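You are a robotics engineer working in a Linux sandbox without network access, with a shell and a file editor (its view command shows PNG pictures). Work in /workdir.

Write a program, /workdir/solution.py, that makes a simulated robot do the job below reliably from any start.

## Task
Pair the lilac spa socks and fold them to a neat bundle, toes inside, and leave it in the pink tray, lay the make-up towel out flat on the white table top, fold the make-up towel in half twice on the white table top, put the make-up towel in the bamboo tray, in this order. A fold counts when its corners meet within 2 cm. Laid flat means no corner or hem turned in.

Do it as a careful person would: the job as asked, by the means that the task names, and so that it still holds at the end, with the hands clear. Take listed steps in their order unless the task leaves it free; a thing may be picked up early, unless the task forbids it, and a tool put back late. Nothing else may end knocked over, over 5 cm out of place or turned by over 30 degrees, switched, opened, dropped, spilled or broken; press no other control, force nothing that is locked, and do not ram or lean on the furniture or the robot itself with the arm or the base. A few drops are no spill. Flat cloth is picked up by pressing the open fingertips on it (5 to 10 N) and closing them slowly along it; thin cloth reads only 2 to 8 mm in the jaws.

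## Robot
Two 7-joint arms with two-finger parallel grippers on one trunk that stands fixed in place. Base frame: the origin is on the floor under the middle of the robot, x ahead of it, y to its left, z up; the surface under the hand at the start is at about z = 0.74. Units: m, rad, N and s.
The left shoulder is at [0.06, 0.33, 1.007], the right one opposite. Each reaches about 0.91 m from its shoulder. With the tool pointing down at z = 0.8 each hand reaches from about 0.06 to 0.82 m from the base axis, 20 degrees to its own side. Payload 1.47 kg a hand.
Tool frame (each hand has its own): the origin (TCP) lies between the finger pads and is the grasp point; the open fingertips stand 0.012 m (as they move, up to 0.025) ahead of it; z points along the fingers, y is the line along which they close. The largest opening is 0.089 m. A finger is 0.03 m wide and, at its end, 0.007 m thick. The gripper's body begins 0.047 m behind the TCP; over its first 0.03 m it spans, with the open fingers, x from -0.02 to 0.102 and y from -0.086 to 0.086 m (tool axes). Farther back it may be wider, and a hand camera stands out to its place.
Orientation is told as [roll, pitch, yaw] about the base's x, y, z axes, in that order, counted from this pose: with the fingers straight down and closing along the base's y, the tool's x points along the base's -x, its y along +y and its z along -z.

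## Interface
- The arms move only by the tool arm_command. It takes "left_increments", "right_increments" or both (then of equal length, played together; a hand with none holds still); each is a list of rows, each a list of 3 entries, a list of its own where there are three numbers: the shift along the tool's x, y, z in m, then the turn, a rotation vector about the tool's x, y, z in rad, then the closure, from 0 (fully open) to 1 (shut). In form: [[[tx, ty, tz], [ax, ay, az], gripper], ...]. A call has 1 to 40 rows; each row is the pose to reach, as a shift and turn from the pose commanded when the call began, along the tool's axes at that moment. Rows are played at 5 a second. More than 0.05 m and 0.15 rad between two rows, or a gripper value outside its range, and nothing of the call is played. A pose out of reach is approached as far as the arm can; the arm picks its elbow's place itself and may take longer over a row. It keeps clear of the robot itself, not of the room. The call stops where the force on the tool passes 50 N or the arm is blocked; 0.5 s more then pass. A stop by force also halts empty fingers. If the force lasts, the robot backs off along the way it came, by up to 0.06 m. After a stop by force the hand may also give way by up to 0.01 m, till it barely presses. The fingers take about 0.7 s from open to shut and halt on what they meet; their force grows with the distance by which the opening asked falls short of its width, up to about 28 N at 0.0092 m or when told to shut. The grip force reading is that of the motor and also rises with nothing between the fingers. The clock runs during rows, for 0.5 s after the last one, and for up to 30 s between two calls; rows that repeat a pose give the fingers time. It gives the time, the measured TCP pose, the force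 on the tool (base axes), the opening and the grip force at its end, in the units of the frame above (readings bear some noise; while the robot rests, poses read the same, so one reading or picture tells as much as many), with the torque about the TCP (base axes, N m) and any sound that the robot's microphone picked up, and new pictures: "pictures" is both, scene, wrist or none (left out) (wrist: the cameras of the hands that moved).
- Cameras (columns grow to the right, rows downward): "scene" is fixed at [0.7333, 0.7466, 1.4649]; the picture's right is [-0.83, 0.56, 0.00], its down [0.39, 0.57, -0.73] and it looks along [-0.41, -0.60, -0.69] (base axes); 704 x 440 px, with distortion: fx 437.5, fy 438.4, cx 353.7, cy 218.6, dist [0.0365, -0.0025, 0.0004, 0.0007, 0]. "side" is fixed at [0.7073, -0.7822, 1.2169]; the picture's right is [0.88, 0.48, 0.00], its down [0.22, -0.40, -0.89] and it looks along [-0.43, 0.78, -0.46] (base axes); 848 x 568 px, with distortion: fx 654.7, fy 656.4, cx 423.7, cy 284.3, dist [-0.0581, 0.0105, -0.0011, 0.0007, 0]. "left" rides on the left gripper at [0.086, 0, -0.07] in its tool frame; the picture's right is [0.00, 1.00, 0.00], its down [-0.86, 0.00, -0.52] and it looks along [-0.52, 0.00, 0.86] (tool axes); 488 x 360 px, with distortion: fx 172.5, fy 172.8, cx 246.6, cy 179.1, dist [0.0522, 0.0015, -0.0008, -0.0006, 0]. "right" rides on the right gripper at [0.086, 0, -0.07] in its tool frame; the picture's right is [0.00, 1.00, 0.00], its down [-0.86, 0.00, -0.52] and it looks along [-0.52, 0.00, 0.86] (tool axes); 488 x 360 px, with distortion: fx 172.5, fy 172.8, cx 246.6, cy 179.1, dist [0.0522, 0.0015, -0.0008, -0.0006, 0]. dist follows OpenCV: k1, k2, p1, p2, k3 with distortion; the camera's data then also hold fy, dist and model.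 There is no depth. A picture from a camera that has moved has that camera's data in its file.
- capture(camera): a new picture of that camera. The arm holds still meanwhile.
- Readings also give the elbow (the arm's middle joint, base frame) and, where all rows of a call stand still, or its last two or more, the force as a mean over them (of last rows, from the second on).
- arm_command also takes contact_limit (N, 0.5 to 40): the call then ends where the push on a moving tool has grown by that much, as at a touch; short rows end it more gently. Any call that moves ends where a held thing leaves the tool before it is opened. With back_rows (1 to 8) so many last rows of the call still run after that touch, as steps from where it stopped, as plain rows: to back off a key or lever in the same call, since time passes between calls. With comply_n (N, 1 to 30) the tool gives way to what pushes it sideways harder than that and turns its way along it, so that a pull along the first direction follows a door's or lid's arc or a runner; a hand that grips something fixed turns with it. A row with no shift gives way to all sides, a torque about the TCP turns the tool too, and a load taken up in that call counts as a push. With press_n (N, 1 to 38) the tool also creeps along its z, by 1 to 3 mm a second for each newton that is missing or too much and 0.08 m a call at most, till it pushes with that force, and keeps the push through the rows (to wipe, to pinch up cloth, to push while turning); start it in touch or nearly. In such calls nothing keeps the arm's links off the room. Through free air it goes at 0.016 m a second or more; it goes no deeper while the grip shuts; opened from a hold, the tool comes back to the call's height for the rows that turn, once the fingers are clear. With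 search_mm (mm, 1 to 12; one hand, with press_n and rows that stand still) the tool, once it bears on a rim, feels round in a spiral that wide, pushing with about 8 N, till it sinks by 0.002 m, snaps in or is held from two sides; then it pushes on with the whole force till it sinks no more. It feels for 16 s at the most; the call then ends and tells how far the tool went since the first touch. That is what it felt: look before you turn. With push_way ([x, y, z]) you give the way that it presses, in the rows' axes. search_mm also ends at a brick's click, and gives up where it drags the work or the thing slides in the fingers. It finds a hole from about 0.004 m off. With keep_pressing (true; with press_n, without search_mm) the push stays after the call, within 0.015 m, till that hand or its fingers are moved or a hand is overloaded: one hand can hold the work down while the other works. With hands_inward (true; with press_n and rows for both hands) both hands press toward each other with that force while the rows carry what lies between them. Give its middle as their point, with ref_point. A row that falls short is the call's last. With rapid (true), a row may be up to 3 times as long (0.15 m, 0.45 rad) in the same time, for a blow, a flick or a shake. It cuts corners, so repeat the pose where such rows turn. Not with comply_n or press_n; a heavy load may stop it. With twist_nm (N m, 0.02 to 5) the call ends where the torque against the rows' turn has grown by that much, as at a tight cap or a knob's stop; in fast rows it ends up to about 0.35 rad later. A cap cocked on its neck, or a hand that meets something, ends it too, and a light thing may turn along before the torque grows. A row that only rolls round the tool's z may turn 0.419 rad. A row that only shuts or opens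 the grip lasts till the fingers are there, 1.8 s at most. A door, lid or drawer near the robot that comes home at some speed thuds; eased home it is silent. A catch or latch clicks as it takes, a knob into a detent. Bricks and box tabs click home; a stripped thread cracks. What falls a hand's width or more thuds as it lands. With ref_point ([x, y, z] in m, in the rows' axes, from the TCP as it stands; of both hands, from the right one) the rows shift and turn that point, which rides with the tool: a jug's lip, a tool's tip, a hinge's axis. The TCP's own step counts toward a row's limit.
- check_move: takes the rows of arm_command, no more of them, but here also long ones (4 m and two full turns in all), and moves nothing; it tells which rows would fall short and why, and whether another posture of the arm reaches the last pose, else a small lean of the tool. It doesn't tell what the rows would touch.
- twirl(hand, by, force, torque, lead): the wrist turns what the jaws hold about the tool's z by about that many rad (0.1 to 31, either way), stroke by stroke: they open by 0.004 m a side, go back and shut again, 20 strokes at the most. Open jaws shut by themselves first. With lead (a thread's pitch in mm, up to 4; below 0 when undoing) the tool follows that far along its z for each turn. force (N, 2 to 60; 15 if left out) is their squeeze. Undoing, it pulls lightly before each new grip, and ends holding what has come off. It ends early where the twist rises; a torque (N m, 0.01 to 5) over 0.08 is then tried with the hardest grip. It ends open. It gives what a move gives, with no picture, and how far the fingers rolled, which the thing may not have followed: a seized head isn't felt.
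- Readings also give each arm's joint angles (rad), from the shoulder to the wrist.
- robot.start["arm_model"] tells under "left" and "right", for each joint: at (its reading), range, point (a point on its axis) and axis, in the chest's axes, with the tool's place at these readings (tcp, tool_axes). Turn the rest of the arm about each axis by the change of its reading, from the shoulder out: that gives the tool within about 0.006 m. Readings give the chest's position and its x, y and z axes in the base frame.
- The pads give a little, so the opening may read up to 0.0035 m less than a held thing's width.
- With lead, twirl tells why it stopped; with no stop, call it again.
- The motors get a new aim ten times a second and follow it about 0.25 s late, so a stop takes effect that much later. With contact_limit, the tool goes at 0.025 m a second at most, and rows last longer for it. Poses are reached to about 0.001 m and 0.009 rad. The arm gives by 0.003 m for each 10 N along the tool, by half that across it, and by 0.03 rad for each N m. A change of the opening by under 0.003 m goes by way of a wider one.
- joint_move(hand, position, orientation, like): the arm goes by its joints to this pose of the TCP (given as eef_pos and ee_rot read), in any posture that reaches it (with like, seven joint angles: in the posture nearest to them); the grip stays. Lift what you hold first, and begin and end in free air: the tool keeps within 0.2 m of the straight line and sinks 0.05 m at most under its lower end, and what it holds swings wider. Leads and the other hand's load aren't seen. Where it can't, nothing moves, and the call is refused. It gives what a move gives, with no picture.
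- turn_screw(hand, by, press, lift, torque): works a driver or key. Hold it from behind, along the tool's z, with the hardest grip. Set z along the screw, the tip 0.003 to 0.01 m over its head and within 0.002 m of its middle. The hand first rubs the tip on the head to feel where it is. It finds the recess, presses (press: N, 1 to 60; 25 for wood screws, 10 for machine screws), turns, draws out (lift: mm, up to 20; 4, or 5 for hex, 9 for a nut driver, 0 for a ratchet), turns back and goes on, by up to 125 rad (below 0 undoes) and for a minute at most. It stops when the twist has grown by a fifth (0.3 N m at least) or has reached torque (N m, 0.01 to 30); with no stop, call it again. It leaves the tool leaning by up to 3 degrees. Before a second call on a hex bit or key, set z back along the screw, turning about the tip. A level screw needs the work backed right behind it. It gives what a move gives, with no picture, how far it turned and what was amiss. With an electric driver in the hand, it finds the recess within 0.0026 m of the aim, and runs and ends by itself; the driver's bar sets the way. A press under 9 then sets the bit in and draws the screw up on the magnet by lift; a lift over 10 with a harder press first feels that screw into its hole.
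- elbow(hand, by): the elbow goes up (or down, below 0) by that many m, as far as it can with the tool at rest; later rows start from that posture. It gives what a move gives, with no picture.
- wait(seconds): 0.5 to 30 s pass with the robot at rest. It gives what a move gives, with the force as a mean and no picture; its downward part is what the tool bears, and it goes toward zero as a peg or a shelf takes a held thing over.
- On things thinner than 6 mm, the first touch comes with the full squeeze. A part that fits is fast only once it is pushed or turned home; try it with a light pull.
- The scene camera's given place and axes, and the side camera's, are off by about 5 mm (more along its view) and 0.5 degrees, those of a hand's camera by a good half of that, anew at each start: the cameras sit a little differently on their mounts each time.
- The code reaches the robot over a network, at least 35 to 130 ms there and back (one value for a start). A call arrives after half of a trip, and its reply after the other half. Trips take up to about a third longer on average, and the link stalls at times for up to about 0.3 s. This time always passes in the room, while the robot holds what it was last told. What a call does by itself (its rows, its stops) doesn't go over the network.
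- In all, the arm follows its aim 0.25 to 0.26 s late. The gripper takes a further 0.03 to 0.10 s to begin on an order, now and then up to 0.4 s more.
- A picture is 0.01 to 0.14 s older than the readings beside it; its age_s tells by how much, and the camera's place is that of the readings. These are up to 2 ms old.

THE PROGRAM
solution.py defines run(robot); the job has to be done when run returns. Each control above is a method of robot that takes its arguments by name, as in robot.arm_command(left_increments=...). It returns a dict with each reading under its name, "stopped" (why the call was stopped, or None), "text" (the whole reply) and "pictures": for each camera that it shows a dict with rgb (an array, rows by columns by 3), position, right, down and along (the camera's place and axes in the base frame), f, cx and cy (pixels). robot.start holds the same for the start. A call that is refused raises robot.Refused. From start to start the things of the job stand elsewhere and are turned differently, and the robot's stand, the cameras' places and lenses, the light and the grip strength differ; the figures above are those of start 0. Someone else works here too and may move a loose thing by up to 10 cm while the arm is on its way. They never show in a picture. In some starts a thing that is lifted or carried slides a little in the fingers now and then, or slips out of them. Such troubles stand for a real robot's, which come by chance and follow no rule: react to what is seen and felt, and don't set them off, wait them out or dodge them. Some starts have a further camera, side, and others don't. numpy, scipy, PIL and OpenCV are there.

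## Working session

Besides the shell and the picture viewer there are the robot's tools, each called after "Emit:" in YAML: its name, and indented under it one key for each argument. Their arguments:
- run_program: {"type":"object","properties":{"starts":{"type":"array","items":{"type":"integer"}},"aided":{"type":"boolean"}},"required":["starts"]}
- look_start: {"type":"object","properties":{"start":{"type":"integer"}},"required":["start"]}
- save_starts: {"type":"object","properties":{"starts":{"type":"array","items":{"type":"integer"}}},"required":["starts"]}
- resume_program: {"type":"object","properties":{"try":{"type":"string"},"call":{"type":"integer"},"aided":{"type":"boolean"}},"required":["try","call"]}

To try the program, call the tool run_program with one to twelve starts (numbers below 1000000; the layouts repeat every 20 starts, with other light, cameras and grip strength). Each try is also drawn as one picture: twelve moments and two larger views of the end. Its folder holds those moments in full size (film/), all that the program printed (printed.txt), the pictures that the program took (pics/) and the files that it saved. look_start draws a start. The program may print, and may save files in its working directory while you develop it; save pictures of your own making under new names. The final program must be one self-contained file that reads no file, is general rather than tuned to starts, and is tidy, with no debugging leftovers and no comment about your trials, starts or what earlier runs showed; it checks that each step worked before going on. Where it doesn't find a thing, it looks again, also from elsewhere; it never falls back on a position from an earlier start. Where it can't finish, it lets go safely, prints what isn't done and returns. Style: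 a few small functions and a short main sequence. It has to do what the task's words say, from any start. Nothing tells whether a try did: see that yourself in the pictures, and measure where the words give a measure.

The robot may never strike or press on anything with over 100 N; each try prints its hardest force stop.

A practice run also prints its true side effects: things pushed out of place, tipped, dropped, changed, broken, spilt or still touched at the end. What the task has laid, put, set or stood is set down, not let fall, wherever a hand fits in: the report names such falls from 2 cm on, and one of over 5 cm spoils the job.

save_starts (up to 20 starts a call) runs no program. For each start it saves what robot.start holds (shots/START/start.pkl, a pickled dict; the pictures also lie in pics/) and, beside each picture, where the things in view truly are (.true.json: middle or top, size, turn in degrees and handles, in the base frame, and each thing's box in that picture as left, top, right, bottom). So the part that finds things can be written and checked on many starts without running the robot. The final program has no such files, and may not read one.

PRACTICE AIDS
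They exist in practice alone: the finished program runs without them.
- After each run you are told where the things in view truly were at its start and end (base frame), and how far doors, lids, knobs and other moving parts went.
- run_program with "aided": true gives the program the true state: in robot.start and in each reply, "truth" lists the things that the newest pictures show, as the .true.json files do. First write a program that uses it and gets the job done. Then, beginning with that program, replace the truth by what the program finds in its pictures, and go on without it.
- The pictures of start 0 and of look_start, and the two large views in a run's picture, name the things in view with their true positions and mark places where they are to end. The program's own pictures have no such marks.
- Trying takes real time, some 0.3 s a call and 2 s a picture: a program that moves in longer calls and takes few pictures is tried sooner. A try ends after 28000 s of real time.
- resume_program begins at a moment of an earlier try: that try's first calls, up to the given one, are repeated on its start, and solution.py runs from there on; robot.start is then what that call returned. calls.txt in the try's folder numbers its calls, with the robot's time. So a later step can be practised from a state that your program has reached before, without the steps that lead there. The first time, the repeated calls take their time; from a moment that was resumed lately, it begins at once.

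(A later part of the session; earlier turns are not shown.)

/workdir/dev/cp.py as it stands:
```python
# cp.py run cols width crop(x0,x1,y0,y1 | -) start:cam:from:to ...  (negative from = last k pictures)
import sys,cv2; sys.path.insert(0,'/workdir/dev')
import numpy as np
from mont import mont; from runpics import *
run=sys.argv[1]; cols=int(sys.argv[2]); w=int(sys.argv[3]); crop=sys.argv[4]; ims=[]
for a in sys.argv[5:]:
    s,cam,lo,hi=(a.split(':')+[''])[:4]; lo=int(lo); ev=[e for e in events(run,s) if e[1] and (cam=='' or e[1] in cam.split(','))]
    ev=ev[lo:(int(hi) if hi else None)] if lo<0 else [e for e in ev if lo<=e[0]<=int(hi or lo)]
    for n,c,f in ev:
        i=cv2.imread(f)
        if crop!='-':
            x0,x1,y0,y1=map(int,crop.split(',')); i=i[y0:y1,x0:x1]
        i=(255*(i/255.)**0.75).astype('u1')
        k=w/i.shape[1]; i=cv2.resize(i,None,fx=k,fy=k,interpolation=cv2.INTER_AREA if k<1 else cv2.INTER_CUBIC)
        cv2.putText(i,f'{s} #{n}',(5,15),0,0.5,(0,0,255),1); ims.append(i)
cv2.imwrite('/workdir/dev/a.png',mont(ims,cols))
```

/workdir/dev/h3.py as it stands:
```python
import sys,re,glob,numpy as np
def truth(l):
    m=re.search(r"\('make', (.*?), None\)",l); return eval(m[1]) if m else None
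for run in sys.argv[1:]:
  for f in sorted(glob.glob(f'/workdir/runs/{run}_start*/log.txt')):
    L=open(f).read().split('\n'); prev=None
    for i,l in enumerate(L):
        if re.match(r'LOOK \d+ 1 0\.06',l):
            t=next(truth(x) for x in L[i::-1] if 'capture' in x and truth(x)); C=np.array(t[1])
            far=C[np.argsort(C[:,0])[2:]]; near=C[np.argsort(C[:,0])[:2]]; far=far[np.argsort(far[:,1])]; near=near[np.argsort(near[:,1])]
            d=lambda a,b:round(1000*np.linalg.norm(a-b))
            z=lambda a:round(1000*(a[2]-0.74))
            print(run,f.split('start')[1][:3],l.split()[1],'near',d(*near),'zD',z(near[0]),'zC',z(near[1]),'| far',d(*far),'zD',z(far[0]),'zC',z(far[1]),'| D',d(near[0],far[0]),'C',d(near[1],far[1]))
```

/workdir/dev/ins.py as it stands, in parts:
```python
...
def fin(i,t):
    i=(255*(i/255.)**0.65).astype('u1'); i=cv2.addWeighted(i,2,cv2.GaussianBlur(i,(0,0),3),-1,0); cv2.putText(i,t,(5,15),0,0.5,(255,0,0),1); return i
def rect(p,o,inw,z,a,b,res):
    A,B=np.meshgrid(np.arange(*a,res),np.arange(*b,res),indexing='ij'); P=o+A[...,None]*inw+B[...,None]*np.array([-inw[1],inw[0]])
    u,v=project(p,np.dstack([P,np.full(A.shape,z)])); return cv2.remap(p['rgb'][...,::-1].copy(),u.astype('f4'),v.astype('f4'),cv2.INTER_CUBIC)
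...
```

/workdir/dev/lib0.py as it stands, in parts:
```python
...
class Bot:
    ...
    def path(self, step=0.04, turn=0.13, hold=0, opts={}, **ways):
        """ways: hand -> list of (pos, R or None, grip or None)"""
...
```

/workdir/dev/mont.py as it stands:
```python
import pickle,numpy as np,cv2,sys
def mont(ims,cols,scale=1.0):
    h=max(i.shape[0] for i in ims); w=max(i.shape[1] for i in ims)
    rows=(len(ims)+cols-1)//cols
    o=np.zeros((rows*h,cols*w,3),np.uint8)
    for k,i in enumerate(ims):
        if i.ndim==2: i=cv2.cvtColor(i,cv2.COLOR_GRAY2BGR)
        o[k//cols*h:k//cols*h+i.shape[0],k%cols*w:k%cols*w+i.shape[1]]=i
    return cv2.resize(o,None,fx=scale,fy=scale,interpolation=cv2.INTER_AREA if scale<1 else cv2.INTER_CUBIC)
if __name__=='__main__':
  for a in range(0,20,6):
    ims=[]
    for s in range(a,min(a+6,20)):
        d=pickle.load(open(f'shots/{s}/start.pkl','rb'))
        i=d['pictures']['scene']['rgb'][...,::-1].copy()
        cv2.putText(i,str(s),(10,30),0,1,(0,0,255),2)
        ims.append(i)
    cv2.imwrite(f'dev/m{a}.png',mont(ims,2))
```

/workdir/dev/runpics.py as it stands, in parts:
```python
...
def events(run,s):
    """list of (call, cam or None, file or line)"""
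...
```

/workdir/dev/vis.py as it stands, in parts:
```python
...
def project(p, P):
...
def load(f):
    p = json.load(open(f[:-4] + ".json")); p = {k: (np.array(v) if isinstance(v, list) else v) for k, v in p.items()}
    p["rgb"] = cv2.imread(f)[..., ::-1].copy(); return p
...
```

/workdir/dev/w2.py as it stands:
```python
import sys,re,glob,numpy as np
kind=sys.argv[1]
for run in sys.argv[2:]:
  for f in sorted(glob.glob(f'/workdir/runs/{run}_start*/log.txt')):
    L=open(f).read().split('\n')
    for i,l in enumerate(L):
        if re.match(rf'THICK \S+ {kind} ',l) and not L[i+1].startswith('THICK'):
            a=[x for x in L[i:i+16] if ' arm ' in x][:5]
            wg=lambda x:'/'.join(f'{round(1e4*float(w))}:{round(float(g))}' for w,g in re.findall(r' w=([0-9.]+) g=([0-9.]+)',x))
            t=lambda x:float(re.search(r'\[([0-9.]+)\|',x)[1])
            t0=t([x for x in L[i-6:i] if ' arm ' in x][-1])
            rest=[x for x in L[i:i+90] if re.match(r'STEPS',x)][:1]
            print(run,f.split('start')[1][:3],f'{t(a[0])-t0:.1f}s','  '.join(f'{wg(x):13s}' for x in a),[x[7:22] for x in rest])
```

```bash
cd /workdir && S="200 201 203 204 205 207 208 210 211 213 216 218"; for s in $S; do echo "== $s"; awk '/VARIANT/{f=1} f' runs/021_start$s/log.txt | grep "^LOOK [0-9]* \|^TIP\|^SPAN\|MISHAP\|^PINCH\|^FOLD\|^STEPS\|^SIDE right" | sed 's/np.float64//g; s/^\(LOOK.*\) \[(.*/\1/; s/TIP \[.*\] 0/T/; s/SPAN 0\(\....\).*/S\1/; s/\], \[0\.[3-9].*//; s/MISHAP the/!/; s/PINCH/P/' | cut -c1-40 | tr '\n' '|' | sed 's/|LOOK/\n  /g'; echo; done; python dev/w2.py 0.0 021 | cut -c1-60,82-; python dev/h3.py 021
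cat > dev/v2.py <<'E'
# v2.py run cols starts : verifier views (rectified) + diag
import sys; sys.path.insert(0,'/workdir/dev')
from ins import rect, fin
from vis import *; from mont import mont; from runpics import *
run=sys.argv[1]; ims=[]
for s in sys.argv[3:]:
    for n,c,l in events(run,s):
        if c=='left': last=l
        elif c: pass
        elif l.startswith('FOLD'): fold=l[5:].strip()
        elif l.startswith('STEPS'):
            st,centre,pt,inw,fl=eval(l[6:]); r=0.0004
            i=fin(rect(load(last),np.array(pt),np.array(inw),0.755+fl,(-0.025,0.063),(-0.02,0.084),r)[:220,:260],f"{s}#{n} {fold} {1000*st[0]:.0f},{1000*st[1]:.0f}{' T' if fl else ''}")
            for t in range(0,220,25): cv2.line(i,(0,t),(5,t),(0,0,255),1)
            ims.append(i)
        elif l.startswith('DIAG'):
            pt,inw=map(np.array,eval(l[5:])); p=load(last)
            u,v=project(p,np.array([*(pt+0.015*inw),0.75])); ims.append(fin(cv2.resize(cv2.getRectSubPix(np.ascontiguousarray(p['rgb'][...,::-1]),(104,88),(float(u),float(v)-10)),None,fx=2.5,fy=2.5,interpolation=cv2.INTER_CUBIC),f'{s}#{n} diag'))
cv2.imwrite('/workdir/dev/a.png',mont(ims,int(sys.argv[2])))
E
python dev/v2.py 021 6 $S
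```

```text
== 200
LOOK 18 0 0.0332 0.227 0.195 0.75|P 0.06 0.0102|T.346|T.51|S.528|S.411
   77 0 0.1205 0.448 0.301 0.89|S.424
   98 0 0.1289 0.451 0.302 0.95|FOLD 0.35|! fingers caught no cloth
   119 1 0.1226 0.421 0.305 0.96|S.423
   140 0 0.1312 0.454 0.301 0.96|FOLD 0.27
   166 1 0.0676 0.316 0.221 0.97|SIDE right 0.3202 0.034
   196 2 0.0346 0.22 0.162 0.97|STEPS [[0.008, 0.011|P 0.026 0.0079|T.334|T.338|T.502|S.510|
== 201
LOOK 18 0 0.0322 0.214 0.2 0.75|P 0.06 0.0091|T.262|T.434|T.53|S.539|S.419
   89 0 0.1238 0.449 0.297 0.93|S.427
   110 0 0.1278 0.45 0.299 0.95|FOLD 0.27
   137 1 0.0672 0.303 0.227 0.98|SIDE right 0.3049 0.0292
   166 2 0.035 0.225 0.161 0.97|STEPS [[0.021, 0.003|P 0.026 0.0|! cloth slipped from the fingers
   187 0 0.0354 0.226 0.161 0.97|P 0.026 0.0|P 0.036 0.0074|T.41|T.51|S.525|S.421
   250 0 0.1278 0.45 0.3 0.95|FOLD 0.35
   276 1 0.0667 0.298 0.23 0.97|SIDE right 0.3011 0.0266|
== 203
LOOK 18 0 0.0325 0.207 0.203 0.77|P 0.06 0.007|T.482|T.518|S.531|S.425
   78 0 0.1296 0.453 0.297 0.96|FOLD 0.35|! towel has been moved
   95 1 0.1298 0.454 0.298 0.96|FOLD 0.27
   121 1 0.0672 0.306 0.229 0.96|SIDE right 0.3038 0.0284
   150 2 0.0352 0.227 0.163 0.95|STEPS [[0.012, 0.013|P 0.034 0.0051|T.434|T.518|S.533|S.395
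   214 0 0.0673 0.433 0.292 0.53|P 0.034 0.0|P 0.05 0.0063|T.422|T.518|S.528|
== 204
LOOK 19 0 0.0329 0.209 0.207 0.76|P 0.06 0.0083|T.362|T.526|S.541|S.414
   78 0 0.1281 0.454 0.301 0.94|FOLD 0.27
   104 1 0.0681 0.31 0.23 0.95|SIDE right 0.3095 0.0325
   133 2 0.0357 0.227 0.163 0.96|STEPS [[0.015, 0.013|P 0.034 0.0071|T.462|T.518|S.566|S.412
   197 0 0.1247 0.454 0.299 0.92|S.424
   218 0 0.129 0.454 0.301 0.94|FOLD 0.35
   245 1 0.0667 0.305 0.224 0.98|SIDE right 0.3016 0.027
   274 2 0.0355 0.23 0.162 0.95|STEPS [[0.021, 0.0|P 0.034 0.0001|P 0.05 0.0079|
== 205
LOOK 18 0 0.0328 0.209 0.206 0.76|P 0.06 0.0071|T.246|T.322|T.522|S.535|S.413
   89 0 0.1218 0.444 0.299 0.92|S.430
   110 0 0.1274 0.451 0.297 0.95|FOLD 0.35
   138 1 0.0662 0.309 0.22 0.97|SIDE right 0.3132 0.034
   167 2 0.0337 0.218 0.16 0.97|STEPS [[0.0, 0.006|P 0.026 0.0|P 0.036 0.0087|T.226|T.342|T.53|S.535|S.408
   249 0 0.0885 0.442 0.288 0.69|P 0.026 0.0073|P 0.036 0.004|
== 207
LOOK 18 0 0.0347 0.222 0.213 0.74|P 0.06 0.0092|T.382|T.462|T.534|S.554|S.418
   89 0 0.1298 0.454 0.296 0.97|FOLD 0.27
   116 1 0.0674 0.296 0.232 0.98|SIDE right 0.3014 0.0268
   145 2 0.0351 0.232 0.155 0.98|STEPS [[0.018, 0.011|P 0.026 0.0|P 0.036 0.0063|T.434|T.53|S.548|S.409
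   213 0 0.1279 0.454 0.295 0.95|FOLD 0.35
   239 1 0.0679 0.3 0.233 0.97|SIDE right 0.3092 0.0322
   268 2 0.0357 0.229 0.157 0.99|STEPS [[0.01, 0.006|
== 208
LOOK 18 0 0.0322 0.208 0.205 0.76|P 0.06 0.0089|T.362|T.526|S.535|S.414
   77 0 0.1289 0.453 0.298 0.96|FOLD 0.35
   103 1 0.0677 0.315 0.226 0.95|SIDE right 0.3184 0.034
   133 2 0.035 0.226 0.163 0.95|STEPS [[0.022, 0.012|P 0.034 0.011|T.514|T.522|S.535|S.415
   197 0 0.1202 0.448 0.3 0.89|S.421
   218 0 0.1278 0.454 0.293 0.96|FOLD 0.27
   244 1 0.0649 0.297 0.227 0.96|SIDE right 0.2994 0.0254
   274 2 0.0362 0.225 0.178 0.9|P 0.034 0.0|P 0.05 0.0058|T.422|
== 210
LOOK 18 0 0.034 0.221 0.208 0.74|P 0.06 0.0084|T.402|T.518|S.543|S.425
   77 0 0.1266 0.447 0.3 0.94|FOLD 0.27
   103 1 0.0661 0.301 0.228 0.96|SIDE right 0.2995 0.0254
   133 2 0.0369 0.228 0.181 0.89|P 0.034 0.011|T.454|T.522|S.550|S.421
   195 0 0.1258 0.447 0.301 0.94|FOLD 0.35
   221 1 0.0669 0.3 0.23 0.97|SIDE right 0.2967 0.0235
   250 2 0.0357 0.227 0.161 0.98|STEPS [[0.013, 0.002|P 0.034 0.0063|T.422|
== 211
LOOK 18 0 0.0314 0.205 0.197 0.78|P 0.06 0.0071|T.382|T.498|T.522|S.553|S.405
   88 0 0.1216 0.445 0.295 0.92|S.422
   109 0 0.1252 0.448 0.292 0.96|FOLD 0.35
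   135 1 0.0661 0.297 0.23 0.97|SIDE right 0.2979 0.0243
   164 2 0.0349 0.229 0.156 0.98|STEPS [[0.008, 0.006|P 0.026 0.0|P 0.036 0.007|T.478|T.51|S.529|! fingers caught no cloth
   226 0 0.073 0.487 0.249 0.6|P 0.026 0.007|T.378|T.43|
== 213
LOOK 18 0 0.0339 0.211 0.21 0.77|P 0.06 0.0114|T.358|T.514|S.526|S.421
   77 0 0.1286 0.452 0.297 0.96|FOLD 0.27
   103 1 0.0669 0.295 0.232 0.98|SIDE right 0.2992 0.0253
   134 2 0.0358 0.228 0.16 0.98|STEPS [[0.022, 0.002|P 0.026 0.0002|P 0.036 0.0105|! cloth slipped from the fingers
   159 0 0.0276 0.218 0.174 0.73|P 0.06 0.0087|T.41|T.47|T.534|S.544|S.425
   229 0 0.1289 0.454 0.296 0.96|FOLD 0.35
   257 1 0.0664 0.299 0.231 0.96|
== 216
LOOK 18 0 0.033 0.21 0.207 0.76|P 0.06 0.0075|T.374|T.51|S.532|S.424
   78 0 0.1285 0.453 0.298 0.95|FOLD 0.35
   106 1 0.0666 0.301 0.23 0.96|SIDE right 0.3003 0.026
   135 2 0.0346 0.225 0.159 0.97|STEPS [[0.01, 0.006|P 0.034 0.0003|P 0.05 0.0162|T.182|T.342|T.33|T.358|T.358|S.402|MISHAP no long hem of the towel shows
   222 0 0.092 0.45 0.298 0.69|P 0.06 0.0074|T.502|
== 218
LOOK 18 0 0.0333 0.217 0.213 0.72|P 0.06 0.0081|T.274|T.402|T.522|S.530|S.425
   89 0 0.1286 0.461 0.292 0.96|FOLD 0.27
   115 1 0.0676 0.315 0.229 0.94|SIDE right 0.3277 0.034
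   145 2 0.0343 0.225 0.157 0.97|STEPS [[0.021, 0.007|P 0.034 0.0077|T.454|T.522|S.548|S.410
   208 0 0.1254 0.454 0.295 0.94|FOLD 0.35
   236 1 0.0654 0.298 0.234 0.94|SIDE right 0.3114 0.0338
   265 2 0.035 0.228 0.175 0.88|P 0.034 0.0001|P 0.05 0.0096|
021 200 8.4s 73:11/1:3      33:21/1:0      259:0          88      []
021 200 8.0s 72:4/50:16     72:3/50:15     67:2/50:15     6715    ['[0.008, 0.011],']
021 201 7.2s 86:24/67:6     86:22/66:6     86:22/66:6     85:6    ['[0.021, 0.003],']
021 201 7.2s 62:5/64:13     58:4/64:13     58:4/46:28     5828    []
021 203 12.9s 78:3/51:20     72:3/51:19     72:3/51:20     51:20   ['[0.012, 0.013],']
021 204 7.4s 63:7/73:6      60:6/70:5      60:6/70:5      604     ['[0.015, 0.013],']
021 204 8.0s 65:6/71:6      65:6/69:5      65:5/69:5      595     ['[0.021, 0.0], [']
021 205 3.4s 47:14/58:16    47:13/58:16    47:14/51:16    46:16   ['[0.0, 0.006], [']
021 207 7.9s 65:4/68:4      65:4/66:2      65:4/66:3      6128    ['[0.018, 0.011],']
021 207 7.6s 63:4/66:5      60:4/60:4      60:4/60:4      604     ['[0.01, 0.006], ']
021 208 8.5s 72:8/56:18     72:8/56:18     65:6/56:18     6518    ['[0.022, 0.012],']
021 208 7.8s 39:28/65:6     39:28/28:28    39:28/28:28    39:28   []
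021 210 8.0s 68:5/74:5      64:4/69:4      64:4/69:4      644     []
021 210 8.0s 43:26/63:4     43:25/60:4     43:25/60:3     40:3    ['[0.013, 0.002],']
021 211 4.1s 37:28/97:25    37:28/53:28    38:28/47:27    38:28   ['[0.008, 0.006],']
021 213 8.0s 72:3/61:6      45:28/61:5     45:28/56:5     45:5    ['[0.022, 0.002],']
021 213 7.4s 73:5/69:5      66:4/68:4      66:4/68:4      663     []
021 216 4.0s 57:17/41:28    37:27/41:27    37:27/41:26    37:27   ['[0.01, 0.006], ']
021 218 7.9s 72:5/57:18     65:3/57:18     65:3/57:18     6518    ['[0.021, 0.007],']
021 218 3.2s 45:17/38:9     45:17/37:8     39:28/33:8     39:8    []
021 200 166 near 208 zD 4 zC 18 | far 219 zD 5 zC 19 | D 317 C 290
021 201 137 near 228 zD 7 zC 12 | far 220 zD 3 zC 17 | D 305 C 285
021 201 276 near 225 zD 8 zC 12 | far 219 zD 3 zC 15 | D 301 C 284
021 203 121 near 226 zD 10 zC 6 | far 216 zD 3 zC 18 | D 312 C 285
021 204 104 near 227 zD 5 zC 7 | far 219 zD 3 zC 19 | D 310 C 284
021 204 245 near 227 zD 11 zC 10 | far 221 zD 5 zC 14 | D 301 C 286
021 205 138 near 208 zD 6 zC 3 | far 216 zD 5 zC 17 | D 314 C 287
021 207 116 near 223 zD 20 zC 14 | far 223 zD 7 zC 16 | D 293 C 288
021 207 239 near 227 zD 9 zC 8 | far 219 zD 4 zC 16 | D 307 C 288
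021 208 103 near 207 zD 3 zC 3 | far 220 zD 4 zC 19 | D 322 C 282
021 208 244 near 198 zD 3 zC 14 | far 222 zD 10 zC 10 | D 303 C 278
021 210 103 near 228 zD 8 zC 13 | far 225 zD 3 zC 11 | D 304 C 284
021 210 221 near 227 zD 9 zC 7 | far 223 zD 3 zC 12 | D 302 C 286
021 211 135 near 222 zD 16 zC 17 | far 219 zD 8 zC 13 | D 302 C 282
021 213 103 near 222 zD 3 zC 10 | far 225 zD 9 zC 14 | D 295 C 288
021 213 257 near 228 zD 9 zC 12 | far 226 zD 6 zC 10 | D 301 C 287
021 216 106 near 224 zD 13 zC 9 | far 218 zD 8 zC 15 | D 301 C 283
021 218 115 near 210 zD 5 zC 3 | far 220 zD 3 zC 14 | D 324 C 280
021 218 236 near 198 zD 3 zC 18 | far 224 zD 8 zC 17 | D 307 C 275
```

View /workdir/dev/a.png

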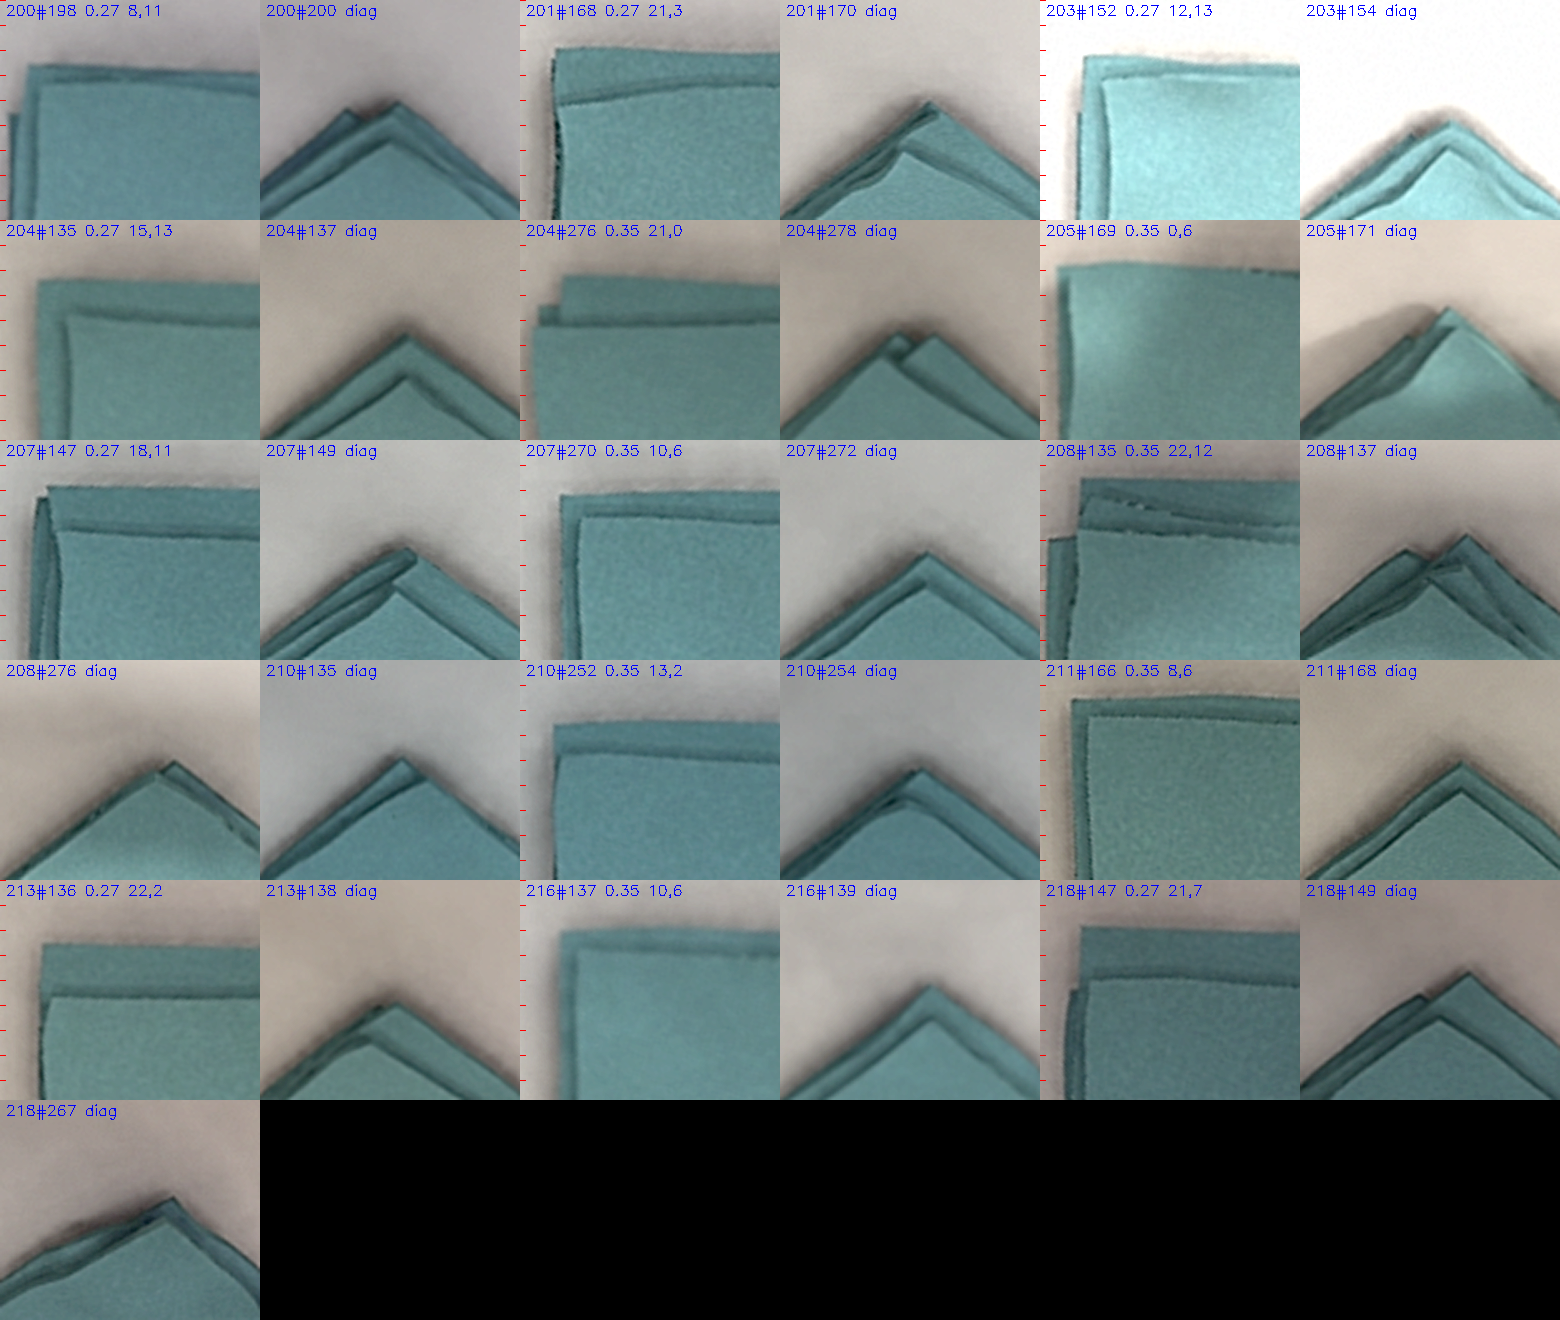

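```bash
cd /workdir && cat dev/h1.py; cat > dev/v3.py <<'E'
# v3.py run cols starts : half fold (sight) and the quarter (survey) side by side
import sys,re; sys.path.insert(0,'/workdir/dev')
from ins import rect, fin
from vis import *; from mont import mont; from runpics import *
run=sys.argv[1]; ims=[]
for s in sys.argv[3:]:
    L=[];R=[]; st=None
    for n,c,l in events(run,s):
        if c=='left': L.append(l)
        elif c=='right': R.append(l)
        elif c: pass
        elif l.startswith('FOLD'): fold=l[5:].strip()
        elif l.startswith('SIDE right'):
            p=load(L[-1]); q=load(L[-2]); o=(np.array(p['position'])+q['position'])[:2]/2
            p=max((p,q),key=lambda a:a['position'][0])
            ims.append(fin(rect(p,o,np.array([1.,0]),0.746,(-0.19,0.19),(-0.15,0.15),0.0011)[:340,:266],f"{s}#{n} {fold} {l.split()[2]}"))
cv2.imwrite('/workdir/dev/a.png',mont(ims,int(sys.argv[2])))
E
python dev/v3.py 021 6 200 201 203 204 205 207 208 210 211 213 216 218; cp dev/a.png dev/b.png; python dev/cp.py 021 6 266 - 208:left,right:250:276 210:left,right:109:135 218:left,right:242:267
```

```text
# h1.py run cols starts : rectified view of each first fold (survey pictures)
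import sys,re; sys.path.insert(0,'/workdir/dev')
from ins import *
run=sys.argv[1]; ims=[]
for s in sys.argv[3:]:
    last={}; seen=None
    for n,c,l in events(run,s):
        if c: last[c]=l
        elif l.startswith('CREASE'): seen=np.array([float(v) for v in l[8:-2].split()])
        elif l.startswith('LOOK') and seen is not None:
            p=load(last['right']); i=rect(p,seen,np.array([1.,0]),0.745,(-0.185,0.185),(-0.27,0.03),0.0013)
            ims.append(fin(i,f"{s} #{n} "+' '.join(l.split()[4:6]))); seen=None
print(len(ims)); cv2.imwrite('/workdir/dev/a.png',mont(ims,int(sys.argv[2])))
```

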